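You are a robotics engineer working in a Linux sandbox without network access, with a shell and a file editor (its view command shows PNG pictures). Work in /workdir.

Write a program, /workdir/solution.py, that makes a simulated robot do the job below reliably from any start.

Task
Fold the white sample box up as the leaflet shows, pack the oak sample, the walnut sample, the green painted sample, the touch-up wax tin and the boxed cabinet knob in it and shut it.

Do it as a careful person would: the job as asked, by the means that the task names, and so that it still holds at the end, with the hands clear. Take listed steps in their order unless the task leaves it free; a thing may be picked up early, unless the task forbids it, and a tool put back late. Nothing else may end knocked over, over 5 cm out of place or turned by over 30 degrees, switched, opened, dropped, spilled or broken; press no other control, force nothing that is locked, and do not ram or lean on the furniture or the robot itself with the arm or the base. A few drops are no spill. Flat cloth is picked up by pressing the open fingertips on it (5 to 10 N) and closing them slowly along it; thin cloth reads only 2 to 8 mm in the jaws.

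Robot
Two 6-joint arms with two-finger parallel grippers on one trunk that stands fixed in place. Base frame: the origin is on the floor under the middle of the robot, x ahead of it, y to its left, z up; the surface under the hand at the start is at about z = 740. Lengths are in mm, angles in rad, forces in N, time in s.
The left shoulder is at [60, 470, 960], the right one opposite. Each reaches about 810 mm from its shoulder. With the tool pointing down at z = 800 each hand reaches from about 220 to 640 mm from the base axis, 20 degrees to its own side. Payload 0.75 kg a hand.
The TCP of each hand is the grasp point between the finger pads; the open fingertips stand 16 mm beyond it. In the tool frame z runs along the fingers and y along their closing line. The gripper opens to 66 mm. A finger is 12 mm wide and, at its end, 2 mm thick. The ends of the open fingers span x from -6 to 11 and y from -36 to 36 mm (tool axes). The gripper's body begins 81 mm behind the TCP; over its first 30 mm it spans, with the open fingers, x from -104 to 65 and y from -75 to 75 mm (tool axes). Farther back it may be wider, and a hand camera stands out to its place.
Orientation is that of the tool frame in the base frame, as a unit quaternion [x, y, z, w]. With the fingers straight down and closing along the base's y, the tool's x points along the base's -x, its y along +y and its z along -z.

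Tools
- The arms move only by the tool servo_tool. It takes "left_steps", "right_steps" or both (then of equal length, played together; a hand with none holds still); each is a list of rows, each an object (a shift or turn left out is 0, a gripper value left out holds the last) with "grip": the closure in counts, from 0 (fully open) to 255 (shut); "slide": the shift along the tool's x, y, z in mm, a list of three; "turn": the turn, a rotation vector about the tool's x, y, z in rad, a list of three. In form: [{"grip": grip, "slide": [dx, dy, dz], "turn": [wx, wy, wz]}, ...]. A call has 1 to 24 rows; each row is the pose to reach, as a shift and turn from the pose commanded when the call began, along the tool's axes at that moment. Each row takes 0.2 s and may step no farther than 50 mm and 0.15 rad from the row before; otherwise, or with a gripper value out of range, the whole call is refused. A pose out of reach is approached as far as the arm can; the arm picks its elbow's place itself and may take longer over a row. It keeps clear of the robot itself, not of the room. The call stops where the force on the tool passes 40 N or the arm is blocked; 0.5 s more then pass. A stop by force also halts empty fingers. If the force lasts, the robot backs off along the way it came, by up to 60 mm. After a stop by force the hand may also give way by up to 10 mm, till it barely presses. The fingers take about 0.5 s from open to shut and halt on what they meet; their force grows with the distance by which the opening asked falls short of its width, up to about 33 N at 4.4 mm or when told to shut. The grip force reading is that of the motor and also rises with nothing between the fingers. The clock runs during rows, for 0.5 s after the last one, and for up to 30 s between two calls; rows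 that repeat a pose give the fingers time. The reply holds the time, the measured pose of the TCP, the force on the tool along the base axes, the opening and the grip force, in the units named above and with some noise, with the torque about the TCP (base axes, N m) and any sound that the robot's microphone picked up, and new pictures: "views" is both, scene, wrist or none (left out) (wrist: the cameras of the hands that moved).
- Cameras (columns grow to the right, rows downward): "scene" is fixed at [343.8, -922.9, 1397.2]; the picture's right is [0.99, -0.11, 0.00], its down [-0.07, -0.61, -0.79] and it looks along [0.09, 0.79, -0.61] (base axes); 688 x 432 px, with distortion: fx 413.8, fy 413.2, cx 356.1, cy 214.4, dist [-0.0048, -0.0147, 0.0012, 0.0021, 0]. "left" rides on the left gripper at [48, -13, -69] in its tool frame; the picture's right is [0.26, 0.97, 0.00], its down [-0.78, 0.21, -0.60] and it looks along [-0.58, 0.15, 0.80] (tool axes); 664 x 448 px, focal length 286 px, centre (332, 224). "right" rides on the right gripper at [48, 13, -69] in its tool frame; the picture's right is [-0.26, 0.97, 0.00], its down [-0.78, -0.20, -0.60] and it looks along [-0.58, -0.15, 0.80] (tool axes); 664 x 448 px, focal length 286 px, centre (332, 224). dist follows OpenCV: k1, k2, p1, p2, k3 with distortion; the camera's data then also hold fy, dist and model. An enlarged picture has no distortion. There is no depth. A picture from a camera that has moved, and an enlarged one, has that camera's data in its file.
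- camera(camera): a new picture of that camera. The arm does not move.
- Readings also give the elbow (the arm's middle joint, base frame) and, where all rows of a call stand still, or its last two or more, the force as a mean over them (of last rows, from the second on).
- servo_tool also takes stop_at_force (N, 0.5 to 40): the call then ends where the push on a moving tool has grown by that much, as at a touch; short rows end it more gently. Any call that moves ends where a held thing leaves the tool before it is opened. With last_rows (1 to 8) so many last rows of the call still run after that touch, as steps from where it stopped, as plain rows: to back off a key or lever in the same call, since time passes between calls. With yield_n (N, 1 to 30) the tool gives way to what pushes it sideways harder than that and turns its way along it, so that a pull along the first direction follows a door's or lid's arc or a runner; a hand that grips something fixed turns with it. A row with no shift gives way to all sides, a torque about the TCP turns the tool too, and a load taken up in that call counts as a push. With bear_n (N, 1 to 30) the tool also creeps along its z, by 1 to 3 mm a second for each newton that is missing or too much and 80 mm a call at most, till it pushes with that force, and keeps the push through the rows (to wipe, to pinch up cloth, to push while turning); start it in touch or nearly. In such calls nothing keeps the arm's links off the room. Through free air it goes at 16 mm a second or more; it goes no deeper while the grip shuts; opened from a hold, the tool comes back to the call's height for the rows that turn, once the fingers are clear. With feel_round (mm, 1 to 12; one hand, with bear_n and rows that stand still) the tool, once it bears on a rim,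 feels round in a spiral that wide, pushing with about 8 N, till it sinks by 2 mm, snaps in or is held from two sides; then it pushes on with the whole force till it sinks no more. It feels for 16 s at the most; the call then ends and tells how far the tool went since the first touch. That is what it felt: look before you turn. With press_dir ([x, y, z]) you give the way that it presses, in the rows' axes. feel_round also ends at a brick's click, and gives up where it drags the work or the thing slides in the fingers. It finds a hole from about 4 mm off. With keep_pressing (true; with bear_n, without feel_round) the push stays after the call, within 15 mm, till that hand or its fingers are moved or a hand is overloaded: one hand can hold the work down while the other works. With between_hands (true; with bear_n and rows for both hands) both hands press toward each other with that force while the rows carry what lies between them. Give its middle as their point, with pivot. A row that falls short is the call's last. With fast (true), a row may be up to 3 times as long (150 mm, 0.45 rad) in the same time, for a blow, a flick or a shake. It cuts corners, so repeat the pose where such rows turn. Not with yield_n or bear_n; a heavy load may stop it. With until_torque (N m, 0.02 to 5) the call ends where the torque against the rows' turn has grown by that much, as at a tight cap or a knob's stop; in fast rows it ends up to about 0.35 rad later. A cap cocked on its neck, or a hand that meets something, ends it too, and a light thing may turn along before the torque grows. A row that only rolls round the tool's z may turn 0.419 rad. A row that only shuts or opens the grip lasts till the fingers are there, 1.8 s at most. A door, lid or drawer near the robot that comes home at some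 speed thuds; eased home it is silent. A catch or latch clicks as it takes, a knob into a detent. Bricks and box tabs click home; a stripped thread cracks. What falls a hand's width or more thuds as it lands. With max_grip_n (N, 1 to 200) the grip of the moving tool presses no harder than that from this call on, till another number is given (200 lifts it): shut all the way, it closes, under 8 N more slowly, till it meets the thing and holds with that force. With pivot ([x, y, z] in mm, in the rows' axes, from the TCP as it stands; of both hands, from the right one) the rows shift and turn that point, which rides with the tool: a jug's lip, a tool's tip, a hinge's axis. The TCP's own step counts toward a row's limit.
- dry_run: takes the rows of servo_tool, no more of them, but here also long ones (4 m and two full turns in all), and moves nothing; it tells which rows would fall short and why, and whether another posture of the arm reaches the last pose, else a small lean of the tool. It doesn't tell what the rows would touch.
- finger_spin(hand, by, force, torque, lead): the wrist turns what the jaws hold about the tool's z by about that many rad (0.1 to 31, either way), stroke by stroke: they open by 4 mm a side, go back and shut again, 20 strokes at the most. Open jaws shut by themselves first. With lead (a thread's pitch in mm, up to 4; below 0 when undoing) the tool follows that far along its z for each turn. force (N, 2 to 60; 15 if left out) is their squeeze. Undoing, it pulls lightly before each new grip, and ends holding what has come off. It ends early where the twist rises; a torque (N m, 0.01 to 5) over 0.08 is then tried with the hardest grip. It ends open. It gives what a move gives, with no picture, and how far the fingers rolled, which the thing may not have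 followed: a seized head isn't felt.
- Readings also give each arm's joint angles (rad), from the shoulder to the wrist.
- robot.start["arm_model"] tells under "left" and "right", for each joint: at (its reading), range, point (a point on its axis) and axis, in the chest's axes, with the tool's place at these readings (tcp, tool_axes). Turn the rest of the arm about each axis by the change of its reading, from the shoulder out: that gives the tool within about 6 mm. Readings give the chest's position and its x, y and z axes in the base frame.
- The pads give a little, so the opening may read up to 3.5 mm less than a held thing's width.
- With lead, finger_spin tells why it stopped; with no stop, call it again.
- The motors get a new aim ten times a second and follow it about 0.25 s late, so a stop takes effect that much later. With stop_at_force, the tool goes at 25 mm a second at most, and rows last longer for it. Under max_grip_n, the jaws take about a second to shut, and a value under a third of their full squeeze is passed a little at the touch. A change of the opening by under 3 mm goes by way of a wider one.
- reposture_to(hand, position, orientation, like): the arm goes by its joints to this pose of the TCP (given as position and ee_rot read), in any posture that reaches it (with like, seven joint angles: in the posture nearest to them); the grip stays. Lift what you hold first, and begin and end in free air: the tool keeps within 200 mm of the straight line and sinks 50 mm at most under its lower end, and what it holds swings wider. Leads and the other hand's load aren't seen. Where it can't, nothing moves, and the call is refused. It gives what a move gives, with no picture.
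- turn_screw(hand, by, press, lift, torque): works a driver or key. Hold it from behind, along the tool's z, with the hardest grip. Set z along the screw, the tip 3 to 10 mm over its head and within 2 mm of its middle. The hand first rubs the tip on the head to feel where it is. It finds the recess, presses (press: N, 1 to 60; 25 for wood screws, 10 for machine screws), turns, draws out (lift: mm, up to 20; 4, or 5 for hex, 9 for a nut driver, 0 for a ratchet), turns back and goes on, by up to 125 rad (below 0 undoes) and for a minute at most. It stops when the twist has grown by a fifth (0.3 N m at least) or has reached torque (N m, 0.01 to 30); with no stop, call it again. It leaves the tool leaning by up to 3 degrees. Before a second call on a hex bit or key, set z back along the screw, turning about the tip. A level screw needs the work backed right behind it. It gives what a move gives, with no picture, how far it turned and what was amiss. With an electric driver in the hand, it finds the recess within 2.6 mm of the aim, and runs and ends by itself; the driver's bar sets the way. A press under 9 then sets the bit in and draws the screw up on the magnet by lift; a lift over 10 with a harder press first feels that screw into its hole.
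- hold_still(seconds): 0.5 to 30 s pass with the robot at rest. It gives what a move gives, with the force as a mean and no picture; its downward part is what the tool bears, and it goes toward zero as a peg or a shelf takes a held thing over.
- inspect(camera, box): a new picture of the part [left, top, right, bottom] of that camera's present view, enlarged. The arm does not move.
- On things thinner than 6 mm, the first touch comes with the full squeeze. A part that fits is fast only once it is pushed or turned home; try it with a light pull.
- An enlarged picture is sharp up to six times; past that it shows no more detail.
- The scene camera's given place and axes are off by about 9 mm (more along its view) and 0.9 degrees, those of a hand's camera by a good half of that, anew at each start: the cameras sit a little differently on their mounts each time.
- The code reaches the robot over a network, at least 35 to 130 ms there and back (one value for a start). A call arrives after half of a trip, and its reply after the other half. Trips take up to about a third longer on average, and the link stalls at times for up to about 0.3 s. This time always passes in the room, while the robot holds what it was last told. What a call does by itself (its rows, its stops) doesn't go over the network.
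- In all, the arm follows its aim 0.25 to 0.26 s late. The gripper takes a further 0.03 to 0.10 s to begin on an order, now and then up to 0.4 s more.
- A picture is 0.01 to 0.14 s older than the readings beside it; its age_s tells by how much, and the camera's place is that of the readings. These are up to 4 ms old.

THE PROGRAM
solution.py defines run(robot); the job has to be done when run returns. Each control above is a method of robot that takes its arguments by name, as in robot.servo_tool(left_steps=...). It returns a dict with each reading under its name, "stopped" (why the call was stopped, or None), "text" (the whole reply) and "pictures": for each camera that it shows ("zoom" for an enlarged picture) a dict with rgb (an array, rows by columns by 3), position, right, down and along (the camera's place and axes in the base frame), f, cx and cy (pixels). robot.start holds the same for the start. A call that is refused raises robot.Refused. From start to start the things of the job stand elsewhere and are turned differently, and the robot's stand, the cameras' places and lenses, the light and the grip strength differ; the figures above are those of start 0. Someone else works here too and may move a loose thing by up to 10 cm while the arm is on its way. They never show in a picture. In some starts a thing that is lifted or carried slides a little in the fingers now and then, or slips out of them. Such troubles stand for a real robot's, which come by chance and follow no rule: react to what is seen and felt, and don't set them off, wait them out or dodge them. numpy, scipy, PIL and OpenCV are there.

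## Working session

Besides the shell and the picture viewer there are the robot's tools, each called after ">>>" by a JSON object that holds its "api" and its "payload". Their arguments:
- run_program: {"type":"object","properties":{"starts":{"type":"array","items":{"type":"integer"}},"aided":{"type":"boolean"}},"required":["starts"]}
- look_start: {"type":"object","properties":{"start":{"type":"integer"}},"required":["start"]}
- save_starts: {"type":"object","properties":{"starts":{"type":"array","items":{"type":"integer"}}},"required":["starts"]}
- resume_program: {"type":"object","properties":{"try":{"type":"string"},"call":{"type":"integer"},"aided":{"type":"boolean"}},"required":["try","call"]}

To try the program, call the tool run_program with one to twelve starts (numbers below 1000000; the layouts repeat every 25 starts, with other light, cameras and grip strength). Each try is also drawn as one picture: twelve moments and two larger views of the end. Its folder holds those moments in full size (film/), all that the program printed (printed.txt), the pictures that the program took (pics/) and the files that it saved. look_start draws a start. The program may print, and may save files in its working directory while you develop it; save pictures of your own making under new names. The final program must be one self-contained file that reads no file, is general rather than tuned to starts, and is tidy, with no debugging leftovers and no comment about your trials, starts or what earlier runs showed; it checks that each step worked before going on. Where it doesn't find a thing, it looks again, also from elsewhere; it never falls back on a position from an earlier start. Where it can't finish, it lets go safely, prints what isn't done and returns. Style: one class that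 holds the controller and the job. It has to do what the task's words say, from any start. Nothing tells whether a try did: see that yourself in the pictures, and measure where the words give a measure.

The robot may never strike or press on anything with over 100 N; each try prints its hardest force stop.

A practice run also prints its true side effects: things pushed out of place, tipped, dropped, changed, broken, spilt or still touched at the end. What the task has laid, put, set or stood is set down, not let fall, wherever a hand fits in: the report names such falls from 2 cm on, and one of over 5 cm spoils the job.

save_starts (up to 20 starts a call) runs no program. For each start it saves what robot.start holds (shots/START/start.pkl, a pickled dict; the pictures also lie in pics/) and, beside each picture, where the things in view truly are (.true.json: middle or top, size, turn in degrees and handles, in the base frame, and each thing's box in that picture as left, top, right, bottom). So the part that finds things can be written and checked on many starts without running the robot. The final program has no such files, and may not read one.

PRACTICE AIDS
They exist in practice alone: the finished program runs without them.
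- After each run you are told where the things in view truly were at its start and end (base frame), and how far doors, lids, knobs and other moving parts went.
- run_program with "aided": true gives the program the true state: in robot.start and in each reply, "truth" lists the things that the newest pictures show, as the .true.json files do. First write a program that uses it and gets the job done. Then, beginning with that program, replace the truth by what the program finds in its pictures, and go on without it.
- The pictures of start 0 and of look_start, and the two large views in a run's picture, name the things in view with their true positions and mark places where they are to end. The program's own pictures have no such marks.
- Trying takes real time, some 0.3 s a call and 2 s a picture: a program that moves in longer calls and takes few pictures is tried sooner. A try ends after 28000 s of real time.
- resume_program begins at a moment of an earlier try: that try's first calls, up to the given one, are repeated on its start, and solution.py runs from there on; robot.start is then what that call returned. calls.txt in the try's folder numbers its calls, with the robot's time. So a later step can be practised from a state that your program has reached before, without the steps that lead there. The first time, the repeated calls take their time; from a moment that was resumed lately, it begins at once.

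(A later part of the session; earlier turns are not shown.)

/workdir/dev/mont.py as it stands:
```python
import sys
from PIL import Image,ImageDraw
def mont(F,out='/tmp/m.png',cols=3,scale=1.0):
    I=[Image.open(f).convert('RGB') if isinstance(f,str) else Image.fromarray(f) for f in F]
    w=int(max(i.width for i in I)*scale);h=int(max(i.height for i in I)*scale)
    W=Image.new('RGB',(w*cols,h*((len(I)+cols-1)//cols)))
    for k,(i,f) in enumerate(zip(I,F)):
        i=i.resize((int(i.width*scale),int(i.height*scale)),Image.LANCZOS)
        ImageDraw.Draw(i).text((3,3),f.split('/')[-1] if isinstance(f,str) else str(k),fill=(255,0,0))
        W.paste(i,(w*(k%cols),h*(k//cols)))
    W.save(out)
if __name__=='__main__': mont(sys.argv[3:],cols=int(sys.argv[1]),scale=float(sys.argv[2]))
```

```bash
cd /workdir/dev; cat p8_dev.py; cat n.sh show.sh; tail -20 ../solution.py
```

```text
import pickle, json, os, time
np.set_printoptions(precision=1, suppress=True, linewidth=200)
SHORT={'left side':'LS','right side':'RS','left front ear':'LFE','right front ear':'RFE','left back ear':'LBE','right back ear':'RBE','front wall':'FW','wall top':'WT','inner wall':'IW','back wall':'BW','lid':'LID','left lid wing':'LW','right lid wing':'RW','lid flap':'FLAP'}
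import re
LOG=[];SEEN=set()
class Counting:
    def __init__(self,robot): self._r=robot;self.start=robot.start;self.Refused=robot.Refused;self.calls=0
    def __getattr__(self,k):
        def f(**a):
            r=getattr(self._r,k)(**a);self.calls+=1;return r
        return f
class Dev(BoxPacker):
    def __init__(self,robot):
        super().__init__(Counting(robot));self.out=open('notes.txt','w');self.n=0;self.truth={};self.scene=None;self.states={}
        if STATE:
            d=pickle.loads(STATE);self.robot.calls=d.pop('calls');self.__dict__.update(d)
    def save(self):
        d={k:v for k,v in self.__dict__.items() if k not in('robot','out','states','reading')};d['calls']=self.robot.calls
        self.states[self.n]=pickle.dumps(d);pickle.dump(self.states,open('states.pkl','wb'));pickle.dump(LOG,open('log.pkl','wb'))
    def play(s,tracks,**k):
        ok=super().play(tracks,**k)
        x=' '.join(l for l in s.reading['text'].splitlines() if not l.startswith(('left_','right_','time_s','chest')) and 'joints allow' not in l);x=re.sub(r'all \d+ rows|\d+ rows?','N',x)
        if x not in SEEN or not ok: s.note('TEXT',x[:400]);SEEN.add(x)
        if not ok:
            s.fails=getattr(s,'fails',0)+1
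            if s.fails>0: raise Unfinished('stops')
        if ok:
            for h in HANDS: LOG.append((h,min(postures(h,s.sent[h]) or [s.aim[h]],key=lambda q:abs(q-s.aim[h]).sum()),s.read_joints(h),s.aim[h],s.reading[h+'_ft_force'],s.reading[h+'_torque'],s.push[h],h in tracks))
        return ok
    def cal13(s):
        for h in HANDS: s.errors[h]=np.array(CAL0[13,h])
        s.errors['left'][11]-=1.3;s.errors['right'][11]+=1
        s.box=pose(rot_z(0),[401.9,-25.7,740])
    def ang(s,k): return next((s.truth[n]['now'] for n,a in SHORT.items() if a==k and n in s.truth),7)
    def note(self,*a): print(*a,file=self.out,flush=True)
    def local(self,h): return apply(np.linalg.inv(self.box),self.tip(h)[:3,3])
    def snap(self,tag,centre=(0,0,40),size=190,update=False,quiet=False):
        if self.scene is None: self.scene={k:v for k,v in (self.robot.start['pictures'].get('scene') or self.robot.camera(camera='scene')['pictures']['scene']).items() if k!='rgb'}
        sc=self.scene;c=apply(self.box,centre)-sc['position'];z=c@sc['along'];u=c@sc['right']/z*sc['f']+sc['cx'];v=c@sc['down']/z*sc['f']+sc['cy'];w=size/z*sc['f']
        r=self.robot.inspect(camera='scene',box=[int(max(0,u-w)),int(max(0,v-w)),int(min(688,u+w)),int(min(432,v+w))])
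        self.n+=1;cv2.imwrite('s%03d_%s.jpg'%(self.n,tag.replace(' ','_')),r['pictures']['zoom']['rgb'][...,::-1])
        T={t['name'].replace('white sample box','').strip():t for t in r.get('truth',[])};self.truth=T
        b=T.get('',{})
        if not quiet: self.note(self.n,tag,'t%.0f'%self.reading['time_s'],'L',self.local('left'),self.reading['left_opening'],'R',self.local('right'),self.reading['right_opening'],'|',str([b.get('centre'),b.get('yaw'),b.get('tilt')]).replace('.0',''),' '.join('%s%d'%(s,T[k]['now']) for k,s in SHORT.items() if k in T and abs(T[k]['now'])>=1))
        if update and '' in T: self.true_box()
        self.save()
    def true_box(self):
        T=self.truth;M={'left side':(-111.5,0),'right side':(111.5,0),'front wall':(0,-91.5),'back wall':(0,91.5)}
        X=np.array([(0,0)]+[M[k] for k in M if k in T]);Y=np.array([T['']['centre'][:2]]+[T[k]['pivot'][:2] for k in M if k in T])
        x=X-X.mean(0);y=Y-Y.mean(0);a=np.radians(T['']['yaw'])
        a=np.arctan2((x[:,0]*y[:,1]-x[:,1]*y[:,0]).sum()+4000*np.sin(a),(x*y).sum()+4000*np.cos(a))
        self.box=pose(rot_z(a),[*(Y.mean(0)-rot_z(a)[:2,:2]@X.mean(0)),TABLE])
def lean(du,dv): return unit([np.tan(np.radians(du)),np.tan(np.radians(dv)),-1])
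def off(pt,x=0,y=0,z=0): return (pt[0]@pose(np.eye(3),[-x,-y,-z]),)+tuple(pt[1:])
def drag(s,B,f=5,mu=.6,n=3):
    P={'right':(-30,-50),'left':(-30,200)}
    for k in range(n):
        d,a=gap(s.box,B)
        if d<4 and a<.02: break
        pt=lambda h,z,F=(0,0,0):s.at((*P[h],z),lean(0,0),(0,1,0),10,F)
        s.move({h:[pt(h,15),pt(h,3),pt(h,3,(0,0,-f))] for h in HANDS})
        F={h:B[:3,:3].T@(unit(apply(B,(*P[h],0))-apply(s.box,(*P[h],0)))*mu*f-UP*f) for h in HANDS}
        w={h:[pt(h,3,F[h])] for h in HANDS};s.box=B
        s.move({h:w[h]+[pt(h,3,F[h]),pt(h,3,F[h]),pt(h,3),pt(h,20)] for h in HANDS},speed=40);s.snap('drag',update=True)
def cs(a): return np.cos(np.radians(a)),np.sin(np.radians(a))
def piv(s,H,d,sign,a,span,o,f=0,dz=0,inset=3,pitch=(0,0)):
    c,n=cs(a);d=np.array([*d,0.]);e=d*c+UP*n;p=np.tan(np.radians([*pitch,0]))
    return s.at(np.array([*H,3+dz+5*np.linalg.norm(p)])-inset*d+e*span/2,d*n-UP*c+p,sign*e,o,(0,0,-f))
def pry(s,h,H,d,sign,w=55,pitch=(0,0),grip=11,inset=7,a=-3.2,f=17,top=28,fi=2):
    def P(*a,fi=0,out=0,**k):
        x=piv(s,H,d,sign,*a,pitch=pitch,inset=inset-out,**k);return x[0],x[1],x[2]-s.box[:3,:3]@[*d,0]*fi
    C=((*H,30),130);W=w+inset;S=W-20
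    s.move({h:[P(a,W,W,dz=8,out=5)]},max_grip_n=grip);s.settle(h)
    s.move({h:[P(a,W,W,out=5),P(a,W,W,3,out=5),P(a,W,W,3,out=5),P(a,W,W,3,fi=2.5,out=1)]+[P(a,W,W,3,fi=4.5,out=-1)]*2+[P(a,W,W,10,fi=3),P(a,W,W,f,fi=fi)]+[P(a,W,S,f,fi=fi)]*4},speed=40);s.snap('grip',*C)
    s.move({h:[P(b,W-2-b/12,S,f,fi=fi,out=2) for b in np.r_[-2.4,-1.6,-.5,1,3,np.linspace(6,top,7)]]},speed=40);s.snap('piv',*C)
    s.move({h:[P(top,W-3,S,0),P(top,W-3,S,0,dz=1)]+[P(top,66,66,0,dz=3)]*4+[P(0,66,66,0,dz=4,out=3)]});s.snap('rel',*C,update=True)
def push(s,h,H,d,sign,w=55,top=150,pitch=(0,0),F=4,o=66):
    D=np.array([*d,0.]);p=np.tan(np.radians([*pitch,0]));C=((*H,30),130);r=w-12
    Q=lambda x,z,f=(0,0,0):s.at(np.array([*H,z+5*np.linalg.norm(p)])+D*(x-o/2),p-UP,sign*D,o,f)
    def A(a,f=0):
        c,n=cs(a);return Q(r*c+1.5*n,1.5+r*n-1.5*c,(UP*c-D*n)*f)
    k=w/55
    s.move({h:[Q(w+6,4),Q(52*k,4),Q(44*k,20*k),Q(36*k,29*k),Q(25*k,37*k)]+[A(a,F) for a in np.linspace(75,top,6)]},speed=40);s.snap('p%d'%top,*C)
    s.move({h:[A(a) for a in np.linspace(top,70,5)]+[Q(25,45),Q(30,80)]},speed=80);s.snap('rel',*C,update=True)
def support(R,n,depth,o=0):
    b=depth/-R[2,2]
    return max(np.array([(x*(5+.3*k),y*(o/2+2+.33*k),-k) for k in(0,b) for x in(1,-1) for y in(1,-1)])@R.T@n)
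def hold(s,h,P,ln,ac,f=20):
    L=lambda z,f=0:s.at((*P,z),lean(*ln),ac,4,(0,0,-f))
    s.swing({h:L(80)});s.move({h:[L(15),L(5),L(5,f)]})
def lift(s,h,z=80):
    T=s.tip_at(h,s.aim[h]);s.move({h:[(T,s.opening[h],np.zeros(3)),(pose(T[:3,:3],[*T[:2,3],TABLE+z]),s.opening[h],np.zeros(3))]},speed=100)

def mkQ(s,H,d,sign,pitch):
    D=np.array([*d,0.]);p=np.tan(np.radians([*pitch,0]))
    def Q(x,z,fi=0,f=0,a=-5,o=60,oc=None):
        c,n=cs(a);e=D*c+UP*n
        return s.at(np.array([*H,z+5*np.linalg.norm(p)])+D*x-e*o/2,D*n-UP*c+p,sign*e,oc or o,-D*fi-UP*f)
    return Q
def push2(s,h,H,d,sign,w=55,pitch=(0,0),top=160,F=5,a=-4,t0=7):
    Q0=mkQ(s,H,d,sign,pitch);Q=lambda *x:Q0(*x,a=a);C=((*H,30),130);r=w-12
    def B(t,ov,f):
        c,n=cs(t);return Q(w*c+1.5*n-ov*.15,max(0,w*n-ov),f)
    def A(t,f=0):
        c,n=cs(t);return Q0(r*c+1.5*n,1.5+r*n-1.5*c,f*n,-f*c,a=0)
    o=w*np.sin(np.radians(t0))
    s.move({h:[Q(w+5,0),Q(w+4,0,0,3),Q(w,0,2,3),B(t0,o,3),B(t0+8,o+1,3),B(t0+16,o+2,3),B(t0+26,o+3,3),B(45,max(o+2,11),2),B(60,12,2)]+[A(t,F*(.5+.5*(t>120))) for t in np.linspace(75,top,6)]+[A(top,F)]+[A(t) for t in np.linspace(top-15,70,4)]+[Q(25,45),Q(30,80)]},speed=60);s.snap('push',*C,update=True)
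def over(s,h,H,d,sign,w=55,pitch=(0,0),top=160,F=5,wait=0,t0=55,r=None):
    Q=mkQ(s,H,d,sign,pitch);C=((*H,30),130);r=r or w-10
    def A(t,f=0):
        c,n=cs(t);return Q(r*c+1.5*n,1.5+r*n-1.5*c,f*n,-f*c,a=0)
    x=w*cs(t0)[0]+6
    s.move({h:[Q(x,70,a=0),Q(x,36,a=0)]+[A(t,F*(.3+.7*(t>120))) for t in np.linspace(85,top,5)]},speed=80);s.snap('top',*C)
    if wait: s.reading=s.robot.hold_still(seconds=wait);s.snap('held',*C)
    s.move({h:[A(t) for t in np.linspace(top-15,80,4)]+[Q(20,45,a=0),Q(20,75,a=0)]},speed=80);s.snap('rel',*C,update=True)

def ahold(s,g,places,way,shapes,first=None):
    h=OTHER[g];f=s.survey(h,way)
    if f is None: raise Unfinished('no reach')
    sc,P,F,A=s.holding_pose(g,places,f[0],shapes);s.note('hold',g,'margin %.0f score %.0f'%(f[1],sc),P,F,A)
    L=lambda z,f=0:s.at((*P,z),F,A,3,(0,0,-f))
    for x in HANDS:
        if s.local(x)[2]<70: lift(s,x,85)
    s.swing({g:L(85),h:way[0]});s.move({g:[L(15),L(5),L(5,16)]})
def ear(s,h,su,sv,pitch,top=150,z=8,r=50,o=60,back=True):
    C=((su*100,sv*88,30),110);ac=(sv,0,0);ln=lean(0,-sv*pitch)
    def E(e,z=z,r=r,f=0):
        c,n=cs(e);N=np.array([-su*c,-sv*n,0])
        return s.at(np.array([su*(112-o/2),sv*88.2,z])+r*np.array([-su*n,sv*c,0])-N*(1.5+5*abs(n)),ln,ac,o,N*f)
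    S=lambda x,y,z:s.at((su*(111.5+x-o/2),sv*y,z),ln,ac,o)
    w1=[S(38,105,85),S(38,105,z),S(38,130,z)]+[E(e) for e in np.linspace(-10,100,7)]+[E(e,f=1) for e in np.linspace(115,top,3)]
    w2=[E(e) for e in np.linspace(top,65,6)]+[E(65,75)]
    w3=[S(28,70,75),S(28,70,42),S(0,70,42),S(0,70,42),S(20,70,42),S(20,70,80)]
    ahold(s,OTHER[h],[(u,-sv*v) for u in(-40,0,40) for v in(50,75)],w1+w2+w3,[{}])
    s.move({h:w1},speed=60);s.reading=s.robot.hold_still(seconds=3);s.snap('ear',*C)
    s.move({h:w2},speed=80);s.snap('rel',*C,update=True);s.angles['ear',su,sv]=88
    if back: s.move({h:w3},speed=80);s.snap('side',*C,update=True)
def flapfold(s,h,name,k,along,pitch,places,top=152,w=55):
    _,H,d,_=PANELS[name];H=np.add(H,along);sign=-d[0]*(1 if h=='right' else -1) or d[1];Q=mkQ(s,H,d,sign,pitch)
    way=[Q(w+4,85),Q(w+4,0),piv(s,H,d,sign,27,w,66,pitch=pitch),Q(0,45),Q(-40,25),Q(20,80)]
    ahold(s,OTHER[h],places,way,[{name:a} for a in(90,120,150)])
    for i in range(3):
        pry(s,h,H,d,sign,w=w,pitch=pitch)
        if s.ang(k)>4: break
    Q0=mkQ(s,H,d,sign,pitch);Q=lambda *x:Q0(*x,a=-4);C=((*H,30),130);r=w-10;t0=7
    def B(t,ov,f):
        c,n=cs(t);return Q(w*c+1.5*n-ov*.15,max(0,w*n-ov),f)
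    def A(t,f=0):
        c,n=cs(t);return Q0(r*c+1.5*n,1.5+r*n-1.5*c,f*n,-f*c,a=0)
    o=w*np.sin(np.radians(t0))
    s.move({h:[Q(w+5,0),Q(w+4,0,0,3),Q(w,0,2,3),B(t0,o,3),B(t0+8,o+1,3),B(t0+16,o+2,3),B(t0+26,o+3,3),B(45,10,2),B(60,10,2)]+[A(t,t/25) for t in np.linspace(75,top,6)]},speed=60)
    s.reading=s.robot.hold_still(seconds=5);s.snap('top',*C)
    s.move({h:[A(t) for t in np.linspace(top-15,70,4)]+[Q(25,45),Q(25,80)]},speed=80);s.snap('rel',*C,update=True);s.angles[name]=s.ang(k)
def mkF(s,u=0,pitch=5):
    def F(y,z,lam=0,o=60,fy=0,fz=0,oc=None):
        c,n=cs(lam);e=np.array([0,c,n])
        return s.at(np.array([u,y-91.5,z])+e*o/2,[np.tan(np.radians(pitch)),n,-c],e,o if oc is None else oc,(0,fy,fz))
    return F
def front1(s,h,u=-15):
    F=mkF(s,u);C=((0,-120,40),130);H=(u,-153.4)
    way=[F(-119,85),F(-119,0),piv(s,H,(0,-1),-1,27,55,66,pitch=(5,0)),F(10,70),F(-2,20,0,10),F(-2,36,60,48)]
    ahold(s,OTHER[h],[(a,v) for a in(-40,0,40) for v in(40,70)],way,[{}])
    for i in range(3):
        pry(s,h,H,(0,-1),-1,w=52.6,pitch=(5,0),inset=5)
        if s.ang('IW')>4: break
    s.move({h:[F(-120,0,4),F(-118,0,4,fz=-3),F(-114,0,4,fy=2,fz=-3),F(-114,0,4,fy=2),F(-113,8,4,fy=2),F(-111,16,4,fy=2),F(-105,30,4,fy=2),F(-93,48,4,fy=1.5)]},speed=40);s.snap('f1',*C)
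    s.move({h:[F(-72,68,4,fy=1),F(-45,80,2,fy=1)]},speed=50);s.snap('f2',*C)
    s.move({h:[F(-15,85,0,fy=2),F(3,80,0,fy=2,fz=-2),F(10,72,0,fy=1,fz=-3)]},speed=50);s.reading=s.robot.hold_still(seconds=3);s.snap('f3',*C)
    s.move({h:[F(3,82),F(-20,92),F(-70,90),F(-110,70,30,48),F(-105,36,60,48)]},speed=80);s.snap('rel',*C,update=True)
def front2(s,h,u=0,r=43):
    F=mkF(s,u);C=((0,-100,40),110)
    def G(psi,fz=0,oc=None,fy=4):
        c,n=cs(psi);B=np.array([5+r*c+1.5*n,np.interp(psi,[0,90],[60,57])-r*n+1.5*c]);zA=np.interp(psi,[-35,0,30,60,90],[38,28,22,17,14]);d=B-[-2,zA]
        return F(-2,zA,np.degrees(np.arctan2(d[1],d[0])),np.hypot(*d),fy,-fz,oc)
    s.move({h:[F(-60,28,60,48),F(-35,32,60,48,2),F(-2,36,60,48,5),G(-35)]},speed=50,max_grip_n=200);s.snap('g2',*C)
    s.move({h:[G(-18,2,60),G(0,5,60)]},speed=50);s.snap('g0',*C)
    s.move({h:[G(10,6,60),G(20,8,0),G(30,9,0)]},speed=30,max_grip_n=7);s.snap('g30',*C)
    s.move({h:[G(40,10,0),G(50,10,0),G(60,10,0)]},speed=20);s.snap('g60',*C)
    s.move({h:[G(70,10,0),G(80,10,0),G(90,10,0)]},speed=20,max_grip_n=12);s.snap('g80',*C)
    s.move({h:[G(90,10,0)]*4},speed=20,max_grip_n=200);s.snap('g90',*C)
    s.move({h:[G(90,20,0)]*2},speed=50);s.snap('g6',*C)
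    s.move({h:[G(90,0,0,0),G(90,0,30,0),G(90,0,30,0)]},speed=50);s.snap('g7',*C)
def toppress(s,g):
    h=OTHER[g];B=s.balls(h,s.read_joints(h),10);best=[];C=((0,-90,40),120)
    for u,ln,du,roll in product((-90,-70,70,90),(30,40),(-20,0,15,30),(-30,0,30)):
        f=lean(du,-ln);a=rot_z(np.radians(roll))@[1,0,0]
        W=lambda z,F=0,u=u,f=f,a=a:s.at((u,-94,z),f,a,0,(0,-F*.3,-F))
        r=s.survey(g,[W(85),W(55)])
        if r: best.append((min(r[1]*2,s.apart(r[0],B),25)-.1*(abs(du)+abs(roll)),(u,ln,du,roll),W))
    sc,k,W=max(best,key=lambda b:b[0]);s.note('hold',sc,k)
    lift(s,g,90);s.swing({g:W(85)});s.move({g:[W(68)]});s.settle(g)
    for F in(6,12,18): s.move({g:[W(57,F)]*2},speed=30);s.snap('press%d'%F,*C)
    s.move({g:[W(57),W(85)]});s.snap('off',*C)
    T=s.tip(h);s.move({h:[(T,0,np.zeros(3))]+[(T,40,np.zeros(3))]*2});lift(s,h,90);s.snap('open',*C,update=True)
#!/bin/bash
# notes of the newest run, without the named fields
cd /workdir; s=''; for k in "$@"; do case $k in L|R) s="$s; s/ $k \[[^]]*\] [0-9.]*//";; *) s="$s; s/ $k-\?[0-9]\+//";; esac; done
grep -v '^TEXT $' $(ls -d runs/* | tail -1)/notes.txt | sed "s/  */ /g$s"
#!/bin/bash
# show.sh cols scale [glob]
cd /workdir; d=${D:-$(ls -d runs/* | tail -1)}; [ -z "$Q" ] && cat $d/notes.txt; python3 dev/mont.py ${1:-4} ${2:-0.6} $(eval ls $d/${3:-s*.jpg})
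    s.move({h:[G(40,10,0),G(50,10,0),G(60,10,0)]},speed=20);s.snap('g60',*C)
    s.move({h:[G(70,10,0),G(80,10,0),G(90,10,0)]},speed=20,max_grip_n=12);s.snap('g80',*C)
    s.move({h:[G(90,10,0)]*4},speed=20,max_grip_n=200);s.snap('g90',*C)
    s.move({h:[G(90,20,0)]*2},speed=50);s.snap('g6',*C)
    s.move({h:[G(90,0,0,0),G(90,0,30,0),G(90,0,30,0)]},speed=50);s.snap('g7',*C)
def toppress(s,g):
    h=OTHER[g];B=s.balls(h,s.read_joints(h),10);best=[];C=((0,-90,40),120)
    for u,ln,du,roll in product((-90,-70,70,90),(30,40),(-20,0,15,30),(-30,0,30)):
        f=lean(du,-ln);a=rot_z(np.radians(roll))@[1,0,0]
        W=lambda z,F=0,u=u,f=f,a=a:s.at((u,-94,z),f,a,0,(0,-F*.3,-F))
        r=s.survey(g,[W(85),W(55)])
        if r: best.append((min(r[1]*2,s.apart(r[0],B),25)-.1*(abs(du)+abs(roll)),(u,ln,du,roll),W))
    sc,k,W=max(best,key=lambda b:b[0]);s.note('hold',sc,k)
< truncated lines 216-220 >
...\x01K\nK\n\x86\x94h\x13\x89B \x03\x00\x00{.-\xd0\xedY\xd9>\x8d\x08[\x93\xf8\x02\xd4\xbe\x0e\xb9\n[\x98u\xab\xbe`|\x89W\xc2n\xaf>\x8c\n\xb0:\x8d\x89\xac>A\xeaf\x9c\xae9\xc9>\xee.\xc9\x03\x18\xdc\xc9\xbe\xad\x83\x04\x13\xc7\x8d\xc0\xbe)\xd7\x8a*\xc3P\xd2\xbe\x03\xaf\n%bO\xc0\xbe\x8c\x08[\x93\xf8\x02\xd4\xbe\x97\x11\xd1\x17(\x9d\xe1>v\xa61\x7fLJ\xa0\xbe\xce4\xd758g\xb1\xbe\xa4\xeaj[z\x90\xad\xbe\x14m=L\x81\xa1\xcd\xbe\xbd\x00\xed\x18\xe9E\xd0>\xcc\x1c\x8d6(\xcb\xc2>\xdf\x17\x00\x16%l\xd2>\xceT\xbec\x8d\x92\xc4>\x0e\xb9\n[\x98u\xab\xbet\xa61\x7fLJ\xa0\xbe\xdcn\x1e\xce\x97g\xd3>D\xe4\xcd\x9d\x9c\x9e\xa6\xbe\x1e\x9e\xe70\xbeZQ>\xdb\xa2\x95\xfb=s\x89\xbex\x1aG\x80\xce\xd3i>\xe5\xa7T\xddT\x01\x8a>\x03\x18z\x15\xcc\xca\xb2>\xe5\xda\x0c0;\xaf\xaf>V|\x89W\xc2n\xaf>\xc94\xd758g\xb1\xbeA\xe4\xcd\x9d\x9c\x9e\xa6\xbe\xd2\x07k\xd9\x96\x89\xac>E\x00\x1d)[\x85\x8f>\x00\x1e1\xbe\x1a\xd7\xa0>\x98\xc2z\x14bW\x17\xbe\xa42P\xe2i\x86\xb8\xbe@\xad\xa02\x15\x0b\xb1\xbe\xe0\xd5\xc6{F\xada\xbe\x82\n\xb0:\x8d\x89\xac>\x9b\xeaj[z\x90\xad\xbeV\x9e\xe70\xbeZQ>G\x00\x1d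)[\x85\x8f>\xd3\x9bL\x85\x0c\x1b\xa6>9|\x9e\xb3\xb2\x0e\x9f>\xb3\xd06\x96\xb3\xc7r\xbeX\x89\x91(xb\xb4\xbeX\xa7y\xc3U \xae\xbe3\xa8\xab\xbc}b\x89>B\xeaf\x9c\xae9\xc9>\x16m=L\x81\xa1\xcd\xbe\xe4\xa2\x95\xfb=s\x89\xbe\t\x1e1\xbe\x1a\xd7\xa0>J|\x9e\xb3\xb2\x0e\x9f>\xc8\xde\xce\\\x0c\xae\xc7>\xd3\\\xd9O_/\xcb\xbe"C\x1b\xa5.]\xa4\xbe\xb6\x8b\xf3MB\xb9\xc8\xbe\x16\x0cO\x90;F\x99>\xfc.\xc9\x03\x18\xdc\xc9\xbe\xc4\x00\xed\x18\xe9E\xd0>F\x1bG\x80\xce\xd3i>\xa8\xefz\x14bW\x17\xbeL\xd16\x96\xb3\xc7r\xbe\xdb\\\xd9O_/\xcb\xbeh\xe5\x8b\x15\x18\x13\xdc>\xdb8\x17\xd2]\xbb\xc9\xbe\xb3\xa6\xd2F1\xe7\xc7>\xbf\xfc\x1c\x19\xf5\xa2\x80\xbe\x97\x83\x04\x13\xc7\x8d\xc0\xbe\xb4\x1c\x8d6(\xcb\xc2>\xac\xa7T\xddT\x01\x8a>\x9f2P\xe2i\x86\xb8\xbeS\x89\x91(xb\xb4\xbe\xdaB\x1b\xa5.]\xa4\xbe\xf98\x17\xd2]\xbb\xc9\xbeZ\xc3$\x9f\xe4\xa6\xe3>\xc0\xadB2\xb6T\xc3>\x06\xe4\xc4\xeb\xec\x0e\xd4\xbe(\xd7\x8a*\xc3P\xd2\xbe\xe0\x17\x00\x16%l\xd2>\x01\x18z\x15\xcc\xca\xb2>R\xad\xa02\x15\x0b\xb1\xbev\xa7y\xc3U \xae\xbe\xaa\x8b\xf3MB\xb9\xc8\xbez\xa6\xd2F1\xe7\xc7>\x04\xaeB2\xb6T\xc3>!mQ\xd2\xa5\xd3\xfc>>p\xac\x006,\xd4>\x12\xaf\n%bO\xc0\xbe\xe5T\xbec\x8d\x92\xc4>\xd2\xda\x0c0;\xaf\xaf>\xa3\xd6\xc6{F\xada\xbe\x00\xa8\xab\xbc}b\x89>\xae\x0bO\x90;F\x99>\xe2\xfb\x1c\x19\xf5\xa2\x80\xbe\x01\xe4\xc4\xeb\xec\x0e\xd4\xbe\x1bp\xac\x006,\xd4>\x069\xae\x1b\xe7o\x12?\x94t\x94bu\x8c\x03aim\x94}\x94(h\x03h\x06h\tK\x00\x85\x94h\x0b\x87\x94R\x94(K\x01K\x06\x85\x94h\x10\x8c\x02f8\x94\x89\x88\x87\x94R\x94(K\x03h\x14NNNJ\xff\xff\xff\xffJ\xff\xff\xff\xffK\x00t\x94b\x89C0\xb4\xcc\x12.\xcd\xfc\xe8\xbf\x94zWv\x95\xbf\xe8?\xf8\x9eb\xd5\x0e\xba\xf9?T\xb2\x18\x0e\x05\x96\xef\xbf8\x90\x19\xcf\x176\xdb?\x88\xd1\x98\xde\xb6\x18\xee?\x94t\x94bh\x18h\x06h\tK\x00\x85\x94h\x0b\x87\x94R\x94(K\x01K\x06\x85\x94h\x10\x8c\x02f8\x94\x89\x88\x87\x94R\x94(K\x03h\x14NNNJ\xff\xff\xff\xffJ\xff\xff\xff\xffK\x00t\x94b\x89C0`I\xcb\xbd4\xcf\xe8?\x88~\x82j\n8\xe7?@f\x1f\x00\xd1v\xf7?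 \xc1T\x1d\xcf\xd7\xb1\xbfP],%\x8b\xea\xec?\xf0>\xb8\xfb\x1eT\xe8?\x94t\x94bu\x8c\x04sent\x94}\x94(h\x03h\x06h\tK\x00\x85\x94h\x0b\x87\x94R\x94(K\x01K\x04K\x04\x86\x94hC\x89C\x80Mx\x02\xfe8(\xe4\xbf\xa2z\x02\xfc\xd6\xc9\xe8?\x89\x9b"&\x80\xba\xac?\x9a\xe5\x1b\n\xd0\x9dx@ \xd1\xb2M#C\xe4?AE3\xf6\xb4\xba\xe1?\xe9\x86\xb2\x9a{K\xe1\xbf\x9cQ\xd6\xc1ODF@M\xff6]\xbc\xc8\xdc\xbf\xf7\x1bg\x08\xba\x83\xd3\xbfo\\ `"\xdd\xea\xbf~\xcf\xe9S\x9a\xb9\x86@\x00\x00\x00\x00\x00\x00\x00\x00\x00\x00\x00\x00\x00\x00\x00\x00\x00\x00\x00\x00\x00\x00\x00\x00\x00\x00\x00\x00\x00\x00\xf0?\x94t\x94bh\x18h\x06h\tK\x00\x85\x94h\x0b\x87\x94R\x94(K\x01K\x04K\x04\x86\x94hM\x89C\x80\x00\xfcgD\xee\xd4\xef\xbf\xcedn\x10\x01l\xb5\xbf\x0cAez\xcc9\xae?\x82\xbd\xc7\xbe\xf4vy@?\xc6\x07](\xb7\xb5\xbf\xf7}\xc9jB\xe1\xef?\xf2\xbd\xea\xc6+\x9a\x91\xbf\x1a\x16\xc9W\xa2\x8f^\xc0\x9e\xe9\x1f\xde9`\xad\xbf\xaf\xf6r\x916\xa3\x96\xbf\xb9\x83s\x04\x80\xf0\xef\xbf&DTmq\xba\x87@\x00\x00\x00\x00\x00\x00\x00\x00\x00\x00\x00\x00\x00\x00\x00\x00\x00\x00\x00\x00\x00\x00\x00\x00\x00\x00\x00\x00\x00\x00\xf0?\x94t\x94bu\x8c\x04lead\x94}\x94(h\x03h\x06h\tK\x00\x85\x94h\x0b\x87\x94R\x94(K\x01K\x06\x85\x94h\x13\x89C0<\xa7\xd4\x19\xf6\tr?\xbaI\x0c\x02+\x87\x86?<\xdfO\x8d\x97n\x82\xbfy\xe9&1\x08\xacl\xbfy\xe9&1\x08\xacl\xbf\xfa~j\xbct\x93x?\x94t\x94bh\x18h\x06h\tK\x00\x85\x94h\x0b\x87\x94R\x94(K\x01K\x06\x85\x94hC\x89C0\xf0\xfc@D\x93\xf2R?\xbaI\x0c\x02+\x87\x86?@\x0c\x96r\xa9\xe7M?y\xe9&1\x08\xacl\xbfy\xe9&1\x08\xacl?\xfa~j\xbct\x93x?\x94t\x94bu\x8c\x04trim\x94}\x94(h\x03h\x06h\tK\x00\x85\x94h\x0b\x87\x94R\x94(K\x01K\x06\x85\x94hC\x89C0\x00\x00\x00\x00\x00\x00\x00\x00\x00\x00\x00\x00\x00\x00\x00\x00\x00\x00\x00\x00\x00\x00\x00\x00\x00\x00\x00\x00\x00\x00\x00\x00\x00\x00\x00\x00\x00\x00\x00\x00\x00\x00\x00\x00\x00\x00\x00\x00\x94t\x94bh\x18h\x06h\tK\x00\x85\x94h\x0b\x87\x94R\x94(K\x01K\x06\x85\x94hC\x89C0\xb9\r\xa1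]\xa1f9\xbf\x8dEf\x1b-\xbcP\xbf`\xb7\xa8\x04\x19\xe2\x0c\xbfZO$\xb0$\x084\xbf\xd4?e4\x04p]?[\x12\xe2\xfex\xb1\\\xbf\x94t\x94bu\x8c\x04push\x94}\x94(h\x03h\x06h\tK\x00\x85\x94h\x0b\x87\x94R\x94(K\x01K\x03\x85\x94hC\x89C\x18\x00\x00\x00\x00\x00\x00\x00\x00\x00\x00\x00\x00\x00\x00\x00\x00\x00\x00\x00\x00\x00\x000\xc0\x94t\x94bh\x18h\x06h\tK\x00\x85\x94h\x0b\x87\x94R\x94(K\x01K\x03\x85\x94hM\x89C\x18\xbf\xe3\xec\x12\t;\x92?\x86\x04K:\xeb\xff\x0f@\x00\x00\x00\x00\x00\x00$\xc0\x94t\x94bu\x8c\x07opening\x94}\x94(h\x03K\x03h\x18K\x00u\x8c\x03box\x94h\x06h\tK\x00\x85\x94h\x0b\x87\x94R\x94(K\x01K\x04K\x04\x86\x94hC\x89C\x80\x86\x04K:\xeb\xff\xef?\xbf\xe3\xec\x12\t;r?\x00\x00\x00\x00\x00\x00\x00\x00\x9a\x99\x99\x99\x99Yz@\xbf\xe3\xec\x12\t;r\xbf\x86\x04K:\xeb\xff\xef?\x00\x00\x00\x00\x00\x00\x00\x00333333C\xc0\x00\x00\x00\x00\x00\x00\x00\x00\x00\x00\x00\x00\x00\x00\x00\x00\x00\x00\x00\x00\x00\x00\xf0?\x00\x00\x00\x00\x00 \x87@\x00\x00\x00\x00\x00\x00\x00\x00\x00\x00\x00\x00\x00\x00\x00\x00\x00\x00\x00\x00\x00\x00\x00\x00\x00\x00\x00\x00\x00\x00\xf0?\x94t\x94b\x8c\x06angles\x94}\x94(\x8c\x04side\x94K\x01\x86\x94G@TY\x99\x99\x99\x99\x9ah\x94J\xff\xff\xff\xff\x86\x94G@U \x00\x00\x00\x00\x00\x8c\x03ear\x94J\xff\xff\xff\xffK\x01\x87\x94KXh\x97K\x01K\x01\x87\x94KXh\x97K\x01J\xff\xff\xff\xff\x87\x94KXh\x97J\xff\xff\xff\xffJ\xff\xff\xff\xff\x87\x94KXu\x8c\x01n\x94K"\x8c\x05truth\x94}\x94(\x8c\x00\x94}\x94(\x8c\x04name\x94\x8c\x10white sample box\x94\x8c\x06centre\x94]\x94(G@z`\x00\x00\x00\x00\x00G\xc0C\x00\x00\x00\x00\x00\x00G@\x87(\x00\x00\x00\x00\x00e\x8c\x04size\x94]\x94(G@k\xe0\x00\x00\x00\x00\x00G@f\xe0\x00\x00\x00\x00\x00G@\x08\x00\x00\x00\x00\x00\x00e\x8c\x03yaw\x94G\x00\x00\x00\x00\x00\x00\x00\x00\x8c\x04tilt\x94K\x00\x8c\nfoot_top_z\x94]\x94(G@\x87 \x00\x00\x00\x00\x00G@\x878\x00\x00\x00\x00\x00eu\x8c\noak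 sample\x94}\x94(h\xa1h\xabh\xa3]\x94(G@s\xe0\x00\x00\x00\x00\x00G\xc0t\x10\x00\x00\x00\x00\x00G@\x87h\x00\x00\x00\x00\x00eh\xa5]\x94(G@R\x00\x00\x00\x00\x00\x00G@G\x00\x00\x00\x00\x00\x00G@3\x00\x00\x00\x00\x00\x00eh\xa7G@A\x00\x00\x00\x00\x00\x00h\xa8K\x00h\xa9]\x94(G@\x87 \x00\x00\x00\x00\x00G@\x87\xb8\x00\x00\x00\x00\x00eu\x8c\x06inside\x94}\x94(h\xa1\x8c\x17white sample box inside\x94\x8c\x03top\x94]\x94(G@z`\x00\x00\x00\x00\x00G\xc0B\x80\x00\x00\x00\x00\x00G@\x878\x00\x00\x00\x00\x00eh\xa5]\x94(G@h\x80\x00\x00\x00\x00\x00G@b@\x00\x00\x00\x00\x00eh\xa7G\x00\x00\x00\x00\x00\x00\x00\x00u\x8c\rwalnut sample\x94}\x94(h\xa1h\xb6h\xa3]\x94(G@\x85\x10\x00\x00\x00\x00\x00G\xc0q\x10\x00\x00\x00\x00\x00G@\x87h\x00\x00\x00\x00\x00eh\xa5]\x94(G@R\x00\x00\x00\x00\x00\x00G@G\x00\x00\x00\x00\x00\x00G@3\x00\x00\x00\x00\x00\x00eh\xa7G\xc09\x00\x00\x00\x00\x00\x00h\xa8K\x00h\xa9]\x94(G@\x87 \x00\x00\x00\x00\x00G@\x87\xb8\x00\x00\x00\x00\x00eu\x8c\x14green painted sample\x94}\x94(h\xa1h\xbbh\xa3]\x94(G@}\xd0\x00\x00\x00\x00\x00G\xc0r\x90\x00\x00\x00\x00\x00G@\x87h\x00\x00\x00\x00\x00eh\xa5]\x94(G@R\x00\x00\x00\x00\x00\x00G@G\x00\x00\x00\x00\x00\x00G@3\x00\x00\x00\x00\x00\x00eh\xa7G@4\x00\x00\x00\x00\x00\x00h\xa8K\x00h\xa9]\x94(G@\x87 \x00\x00\x00\x00\x00G@\x87\xb8\x00\x00\x00\x00\x00eu\x8c\x12boxed cabinet knob\x94}\x94(h\xa1h\xc0h\xa3]\x94(G@x\xf0\x00\x00\x00\x00\x00G@{\x10\x00\x00\x00\x00\x00G@\x87\x80\x00\x00\x00\x00\x00eh\xa5]\x94(G@P\x80\x00\x00\x00\x00\x00G@F\x00\x00\x00\x00\x00\x00G@8\x00\x00\x00\x00\x00\x00eh\xa7G@Q\x80\x00\x00\x00\x00\x00h\xa8K\x00h\xa9]\x94(G@\x87 \x00\x00\x00\x00\x00G@\x87\xe0\x00\x00\x00\x00\x00eu\x8c\nfront wall\x94}\x94(h\xa1\x8c\x1bwhite sample box front wall\x94h\xa3]\x94(G@zP\x00\x00\x00\x00\x00G\xc0`@\x00\x00\x00\x00\x00G@\x88\x08\x00\x00\x00\x00\x00e\x8c\x05moves\x94\x8c\x05turns\x94\x8c\x04axis\x94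]\x94(G\xbf\xf0\x00\x00\x00\x00\x00\x00G?\x84z\xe1G\xae\x14{G\x00\x00\x00\x00\x00\x00\x00\x00e\x8c\x05pivot\x94]\x94(G@zP\x00\x00\x00\x00\x00G\xc0`@\x00\x00\x00\x00\x00G@\x87(\x00\x00\x00\x00\x00e\x8c\x03now\x94G@V\x9333333\x8c\tshut_open\x94]\x94(G@V\x80\x00\x00\x00\x00\x00G\x00\x00\x00\x00\x00\x00\x00\x00eu\x8c\ninner wall\x94}\x94(h\xa1\x8c\x1bwhite sample box inner wall\x94h\xa3]\x94(G@zP\x00\x00\x00\x00\x00G\xc0^\xc0\x00\x00\x00\x00\x00G@\x88 \x00\x00\x00\x00\x00e\x8c\x07handles\x94]\x94]\x94(G@zP\x00\x00\x00\x00\x00G\xc0_\x00\x00\x00\x00\x00\x00G@\x87\x88\x00\x00\x00\x00\x00eah\xc9\x8c\x05turns\x94h\xcb]\x94(G\xbf\xf0\x00\x00\x00\x00\x00\x00G?\x84z\xe1G\xae\x14{G\x00\x00\x00\x00\x00\x00\x00\x00eh\xcd]\x94(G@zP\x00\x00\x00\x00\x00G\xc0^\xc0\x00\x00\x00\x00\x00G@\x88\xf8\x00\x00\x00\x00\x00eh\xcfG@\\9\x99\x99\x99\x99\x9ah\xd0]\x94(G@V\x80\x00\x00\x00\x00\x00G\x00\x00\x00\x00\x00\x00\x00\x00eu\x8c\x08wall top\x94}\x94(h\xa1\x8c\x19white sample box wall top\x94h\xa3]\x94(G@zP\x00\x00\x00\x00\x00G\xc0_\x80\x00\x00\x00\x00\x00G@\x88\xf0\x00\x00\x00\x00\x00eh\xc9\x8c\x05turns\x94h\xcb]\x94(G\xbf\xf0\x00\x00\x00\x00\x00\x00G?\x84z\xe1G\xae\x14{G\x00\x00\x00\x00\x00\x00\x00\x00eh\xcd]\x94(G@zP\x00\x00\x00\x00\x00G\xc0`@\x00\x00\x00\x00\x00G@\x88\xe0\x00\x00\x00\x00\x00eh\xcfG@P\xc6fffffh\xd0]\x94(G@V\x80\x00\x00\x00\x00\x00G\x00\x00\x00\x00\x00\x00\x00\x00eu\x8c\tback wall\x94}\x94(h\xa1\x8c\x1awhite sample box back wall\x94h\xa3]\x94(G@zp\x00\x00\x00\x00\x00G@T@\x00\x00\x00\x00\x00G@\x87(\x00\x00\x00\x00\x00eh\xc9\x8c\x05turns\x94h\xcb]\x94(G?\xf0\x00\x00\x00\x00\x00\x00G\xbf\x84z\xe1G\xae\x14{G\x00\x00\x00\x00\x00\x00\x00\x00eh\xcd]\x94(G@z`\x00\x00\x00\x00\x00G@J\x80\x00\x00\x00\x00\x00G@\x87(\x00\x00\x00\x00\x00eh\xcfG?\xb9\x99\x99\x99\x99\x99\x9ah\xd0]\x94(G@V\x80\x00\x00\x00\x00\x00G\x00\x00\x00\x00\x00\x00\x00\x00eu\x8c\x0eleft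 front ear\x94}\x94(h\xa1\x8c\x1fwhite sample box left front ear\x94h\xa3]\x94(G@u \x00\x00\x00\x00\x00G\xc0_\x80\x00\x00\x00\x00\x00G@\x88\x10\x00\x00\x00\x00\x00eh\xd6]\x94]\x94(G@v\x90\x00\x00\x00\x00\x00G\xc0_\x80\x00\x00\x00\x00\x00G@\x87\xc0\x00\x00\x00\x00\x00eah\xc9\x8c\x05turns\x94h\xcb]\x94(G\xbf\x9e\xb8Q\xeb\x85\x1e\xb8G\x00\x00\x00\x00\x00\x00\x00\x00G?\xf0\x00\x00\x00\x00\x00\x00eh\xcd]\x94(G@sP\x00\x00\x00\x00\x00G\xc0_\x80\x00\x00\x00\x00\x00G@\x88\x10\x00\x00\x00\x00\x00eh\xcfG@Vy\x99\x99\x99\x99\x9ah\xd0]\x94(G@V\x80\x00\x00\x00\x00\x00G\x00\x00\x00\x00\x00\x00\x00\x00eu\x8c\rleft back ear\x94}\x94(h\xa1\x8c\x1ewhite sample box left back ear\x94h\xa3]\x94(G@u0\x00\x00\x00\x00\x00G@H\x80\x00\x00\x00\x00\x00G@\x88\x10\x00\x00\x00\x00\x00eh\xd6]\x94]\x94(G@v\xa0\x00\x00\x00\x00\x00G@G\x80\x00\x00\x00\x00\x00G@\x87\xc0\x00\x00\x00\x00\x00eah\xc9\x8c\x05turns\x94h\xcb]\x94(G?\x9e\xb8Q\xeb\x85\x1e\xb8G\x00\x00\x00\x00\x00\x00\x00\x00G\xbf\xf0\x00\x00\x00\x00\x00\x00eh\xcd]\x94(G@s`\x00\x00\x00\x00\x00G@I\x80\x00\x00\x00\x00\x00G@\x88\x10\x00\x00\x00\x00\x00eh\xcfG@WY\x99\x99\x99\x99\x9ah\xd0]\x94(G@V\x80\x00\x00\x00\x00\x00G\x00\x00\x00\x00\x00\x00\x00\x00eu\x8c\x0eright back ear\x94}\x94(h\xa1\x8c\x1fwhite sample box right back ear\x94h\xa3]\x94(G@\x7f\x90\x00\x00\x00\x00\x00G@I\x80\x00\x00\x00\x00\x00G@\x88\x10\x00\x00\x00\x00\x00eh\xd6]\x94]\x94(G@~0\x00\x00\x00\x00\x00G@J\x80\x00\x00\x00\x00\x00G@\x87\xf0\x00\x00\x00\x00\x00eah\xc9\x8c\x05turns\x94h\xcb]\x94(G?\x9e\xb8Q\xeb\x85\x1e\xb8G\x00\x00\x00\x00\x00\x00\x00\x00G?\xf0\x00\x00\x00\x00\x00\x00eh\xcd]\x94(G@\x80\xb8\x00\x00\x00\x00\x00G@H\x80\x00\x00\x00\x00\x00G@\x88\x10\x00\x00\x00\x00\x00eh\xcfG@U\x99\x99\x99\x99\x99\x9ah\xd0]\x94(G@V\x80\x00\x00\x00\x00\x00G\x00\x00\x00\x00\x00\x00\x00\x00eu\x8c\x0fright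 front ear\x94}\x94(h\xa1\x8c white sample box right front ear\x94h\xa3]\x94(G@\x7f\x80\x00\x00\x00\x00\x00G\xc0_\xc0\x00\x00\x00\x00\x00G@\x88\x10\x00\x00\x00\x00\x00eh\xd6]\x94]\x94(G@~\x10\x00\x00\x00\x00\x00G\xc0_\xc0\x00\x00\x00\x00\x00G@\x87\xf0\x00\x00\x00\x00\x00eah\xc9\x8c\x05turns\x94h\xcb]\x94(G\xbf\x9e\xb8Q\xeb\x85\x1e\xb8G\x00\x00\x00\x00\x00\x00\x00\x00G\xbf\xf0\x00\x00\x00\x00\x00\x00eh\xcd]\x94(G@\x80\xb0\x00\x00\x00\x00\x00G\xc0_\xc0\x00\x00\x00\x00\x00G@\x88\x10\x00\x00\x00\x00\x00eh\xcfG@Vy\x99\x99\x99\x99\x9ah\xd0]\x94(G@V\x80\x00\x00\x00\x00\x00G\x00\x00\x00\x00\x00\x00\x00\x00eu\x8c\tleft side\x94}\x94(h\xa1\x8c\x1awhite sample box left side\x94h\xa3]\x94(G@sP\x00\x00\x00\x00\x00G\xc0C\x00\x00\x00\x00\x00\x00G@\x88\x08\x00\x00\x00\x00\x00eh\xc9\x8c\x05turns\x94h\xcb]\x94(G?\x84z\xe1G\xae\x14{G?\xf0\x00\x00\x00\x00\x00\x00G\x00\x00\x00\x00\x00\x00\x00\x00eh\xcd]\x94(G@s`\x00\x00\x00\x00\x00G\xc0C\x00\x00\x00\x00\x00\x00G@\x87(\x00\x00\x00\x00\x00eh\xcfG@V\x0c\xcc\xcc\xcc\xcc\xcdh\xd0]\x94(G@V\x80\x00\x00\x00\x00\x00G\x00\x00\x00\x00\x00\x00\x00\x00eu\x8c\nright side\x94}\x94(h\xa1\x8c\x1bwhite sample box right side\x94h\xa3]\x94(G@\x80\xb0\x00\x00\x00\x00\x00G\xc0C\x80\x00\x00\x00\x00\x00G@\x88\x08\x00\x00\x00\x00\x00eh\xc9\x8c\x05turns\x94h\xcb]\x94(G\xbf\x84z\xe1G\xae\x14{G\xbf\xf0\x00\x00\x00\x00\x00\x00G\x00\x00\x00\x00\x00\x00\x00\x00eh\xcd]\x94(G@\x80\xa8\x00\x00\x00\x00\x00G\xc0C\x80\x00\x00\x00\x00\x00G@\x87(\x00\x00\x00\x00\x00eh\xcfG@V\x0c\xcc\xcc\xcc\xcc\xcdh\xd0]\x94(G@V\x80\x00\x00\x00\x00\x00G\x00\x00\x00\x00\x00\x00\x00\x00euu\x8c\x05scene\x94}\x94(\x8c\x08position\x94h\x06h\tK\x00\x85\x94h\x0b\x87\x94R\x94(K\x01K\x03\x85\x94h\x13\x89C\x18333333C\xc0fffff\x06l\xc0\xcd\xcc\xcc\xcc\xcc<\x9a@\x94t\x94b\x8c\x05right\x94h\x06h\tK\x00\x85\x94h\x0b\x87\x94R\x94(K\x01K\x03\x85\x94h\x13\x89C\x18\xf5\xb9\xda\x8a\xfde\xe3?\x17HP\xfc\x18s\xe9\xbf\x00\x00\x00\x00\x00\x00\x00\x00\x94t\x94b\x8c\x04down\x94h\x06h\tK\x00\x85\x94h\x0b\x87\x94R\x94(K\x01K\x03\x85\x94h\x13\x89C\x18\x96C\x8bl\xe7\xfb\xe5\xbfo\xf0\x85\xc9T\xc1\xe0\xbfr\x8a\x8e\xe4\xf2\x1f\xe0\xbf\x94t\x94b\x8c\x05along\x94h\x06h\tK\x00\x85\x94h\x0b\x87\x94R\x94(K\x01K\x03\x85\x94h\x13\x89C\x18\xbb\'\x0f\x0b\xb5\xa6\xd9?Zd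;\xdfO\x8d\xd3?\x15\x1d\xc9\xe5?\xa4\xeb\xbf\x94t\x94b\x8c\x01f\x94G@~\x9b33333\x8c\x02cx\x94G@vA\x99\x99\x99\x99\x9a\x8c\x02cy\x94G@j\xcc\xcc\xcc\xcc\xcc\xcd\x8c\x02fy\x94G@~\x91\x99\x99\x99\x99\x9a\x8c\x04dist\x94h\x06h\tK\x00\x85\x94h\x0b\x87\x94R\x94(K\x01K\x05\x85\x94h\x13\x89C(a2U0*\xa9s\xbf%u\x02\x9a\x08\x1b\x8e\xbfa2U0*\xa9S?\x15\x8cJ\xea\x044a?\x00\x00\x00\x00\x00\x00\x00\x00\x94t\x94b\x8c\x05model\x94\x8c\x06radial\x94\x8c\x05age_s\x94G?\xb49X\x10bM\xd3u\x8c\x05calls\x94Kuu.'
def run(robot):
    s=Dev(robot);toppress(s,'left')
```

>>> {"api": "resume_program", "payload": {"try": "043_start13", "call": 117, "aided": true}}

```text
start 13: the program crashed; ended at 224 s after 2 calls; force stops 0; side effects: sample box front is still touched; sample box inner is still touched; picture: runs/044_start13/film.png
truly, at the start (base frame, mm): white sample box middle [402.0, -26.0, 741.0], turned 0.0 degrees; oak sample middle [318.0, -321.0, 749.0], turned 34.0 degrees; white sample box inside top [402.0, -24.0, 743.0], turned 0.0 degrees; walnut sample middle [674.0, -273.0, 749.0], turned -25.0 degrees; green painted sample middle [477.0, -297.0, 749.0], turned 20.0 degrees; touch-up wax tin middle [464.0, 543.0, 750.0], turned -27.0 degrees; boxed cabinet knob middle [399.0, 433.0, 752.0], turned 70.0 degrees; white sample box left front ear middle [263.0, -143.0, 741.0], turned to -0.0 degrees (shut 90.0, open 0.0); white sample box front wall middle [402.0, -145.0, 741.0], turned to -0.0 degrees (shut 90.0, open 0.0); white sample box wall top middle [402.0, -176.0, 741.0], turned to -0.0 degrees (shut 90.0, open 0.0); white sample box lid middle [402.0, 208.0, 741.0], turned to 0.0 degrees (shut 90.0, open 0.0); white sample box inner wall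 middle [402.0, -206.0, 741.0], turned to -0.0 degrees (shut 90.0, open 0.0); white sample box left lid wing middle [274.0, 211.0, 741.0], turned to 0.0 degrees (shut 90.0, open 0.0); white sample box left side middle [263.0, -26.0, 741.0], turned to 0.0 degrees (shut 90.0, open 0.0); white sample box back wall middle [402.0, 94.0, 741.0], turned to -0.0 degrees (shut 90.0, open 0.0); white sample box lid flap middle [402.0, 317.0, 741.0], turned to 0.0 degrees (shut 90.0, open 0.0)
truly, at the end (base frame, mm): white sample box middle [422.0, -37.0, 741.0], turned 0.0 degrees; oak sample middle [318.0, -321.0, 749.0], turned 34.0 degrees; white sample box inside top [422.0, -35.0, 743.0], turned 0.0 degrees; walnut sample middle [674.0, -273.0, 749.0], turned -25.0 degrees; green painted sample middle [477.0, -297.0, 749.0], turned 20.0 degrees; touch-up wax tin middle [464.0, 543.0, 750.0], turned -27.0 degrees; boxed cabinet knob middle [399.0, 433.0, 752.0], turned 70.0 degrees; white sample box front wall middle [421.0, -128.0, 769.0], turned to 90.3 degrees (shut 90.0, open 0.0); white sample box inner wall middle [421.0, -122.0, 772.0], turned to 112.9 degrees (shut 90.0, open 0.0); white sample box wall top middle [421.0, -125.0, 798.0], turned to 67.1 degrees (shut 90.0, open 0.0); white sample box left front ear middle [338.0, -125.0, 770.0], turned to 89.8 degrees (shut 90.0, open 0.0); white sample box left side middle [309.0, -37.0, 769.0], turned to 88.2 degrees (shut 90.0, open 0.0); white sample box left back ear middle [339.0, 50.0, 770.0], turned to 93.4 degrees (shut 90.0, open 0.0); white sample box right side middle [534.0, -37.0, 769.0], turned to 88.2 degrees (shut 90.0, open 0.0); white sample box back wall middle [422.0, 82.0, 741.0], turned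 to 0.0 degrees (shut 90.0, open 0.0); white sample box right back ear middle [505.0, 53.0, 770.0], turned to 86.3 degrees (shut 90.0, open 0.0)
truly, parts that move: white sample box left front ear turns from 90 (shut) to 0 (open) degrees: -0 at the start, -0 to 105.5 on the way, 89.8 at the end; white sample box front wall turns from 90 (shut) to 0 (open) degrees: -0 at the start, -0 to 91.4 on the way, 90.3 at the end; white sample box wall top turns from 90 (shut) to 0 (open) degrees: -0 at the start, -0 to 67.1 on the way, 67.1 at the end; white sample box lid turns from 90 (shut) to 0 (open) degrees: 0 at the start, 0 to 0 on the way, 0 at the end; white sample box inner wall turns from 90 (shut) to 0 (open) degrees: -0 at the start, -0 to 112.9 on the way, 112.9 at the end; white sample box left lid wing turns from 90 (shut) to 0 (open) degrees: 0 at the start, 0 to 0 on the way, 0 at the end; white sample box left side turns from 90 (shut) to 0 (open) degrees: 0 at the start, 0 to 88.2 on the way, 88.2 at the end; white sample box back wall turns from 90 (shut) to 0 (open) degrees: -0 at the start, -0 to 1.4 on the way, 0 at the end
Traceback (most recent call last):
  File "solution.py", line 611, in run
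    s=Dev(robot);toppress(s,'left')
                 ~~~~~~~~^^^^^^^^^^
  File "solution.py", line 605, in toppress
    lift(s,g,90);s.swing({g:W(85)});s.move({g:[W(68)]});s.settle(g)
                 ~~~~~~~^^^^^^^^^^^
  File "solution.py", line 410, in swing
    return all(self.swing_joints(leg, openings, **(options if leg is best[1][-1] else {})) for leg in best[1])
  File "solution.py", line 410, in <genexpr>
    return all(self.swing_joints(leg, openings, **(options if leg is best[1][-1] else {})) for leg in best[1])
               ~~~~~~~~~~~~~~~~~^^^^^^^^^^^^^^^^^^^^^^^^^^^^^^^^^^^^^^^^^^^^^^^^^^^^^^^^^^
  File "solution.py", line 305, in swing_joints
    done = self.play({hand: [(self.aim[hand] + t * (q - self.aim[hand]), openings[hand], np.zeros(3))
  File "solution.py", line 440, in play
    if s.fails>0: raise Unfinished('stops')
                  ^^^^^^^^^^^^^^^^^^^^^^^^^
<run_path>.Unfinished: stops
```

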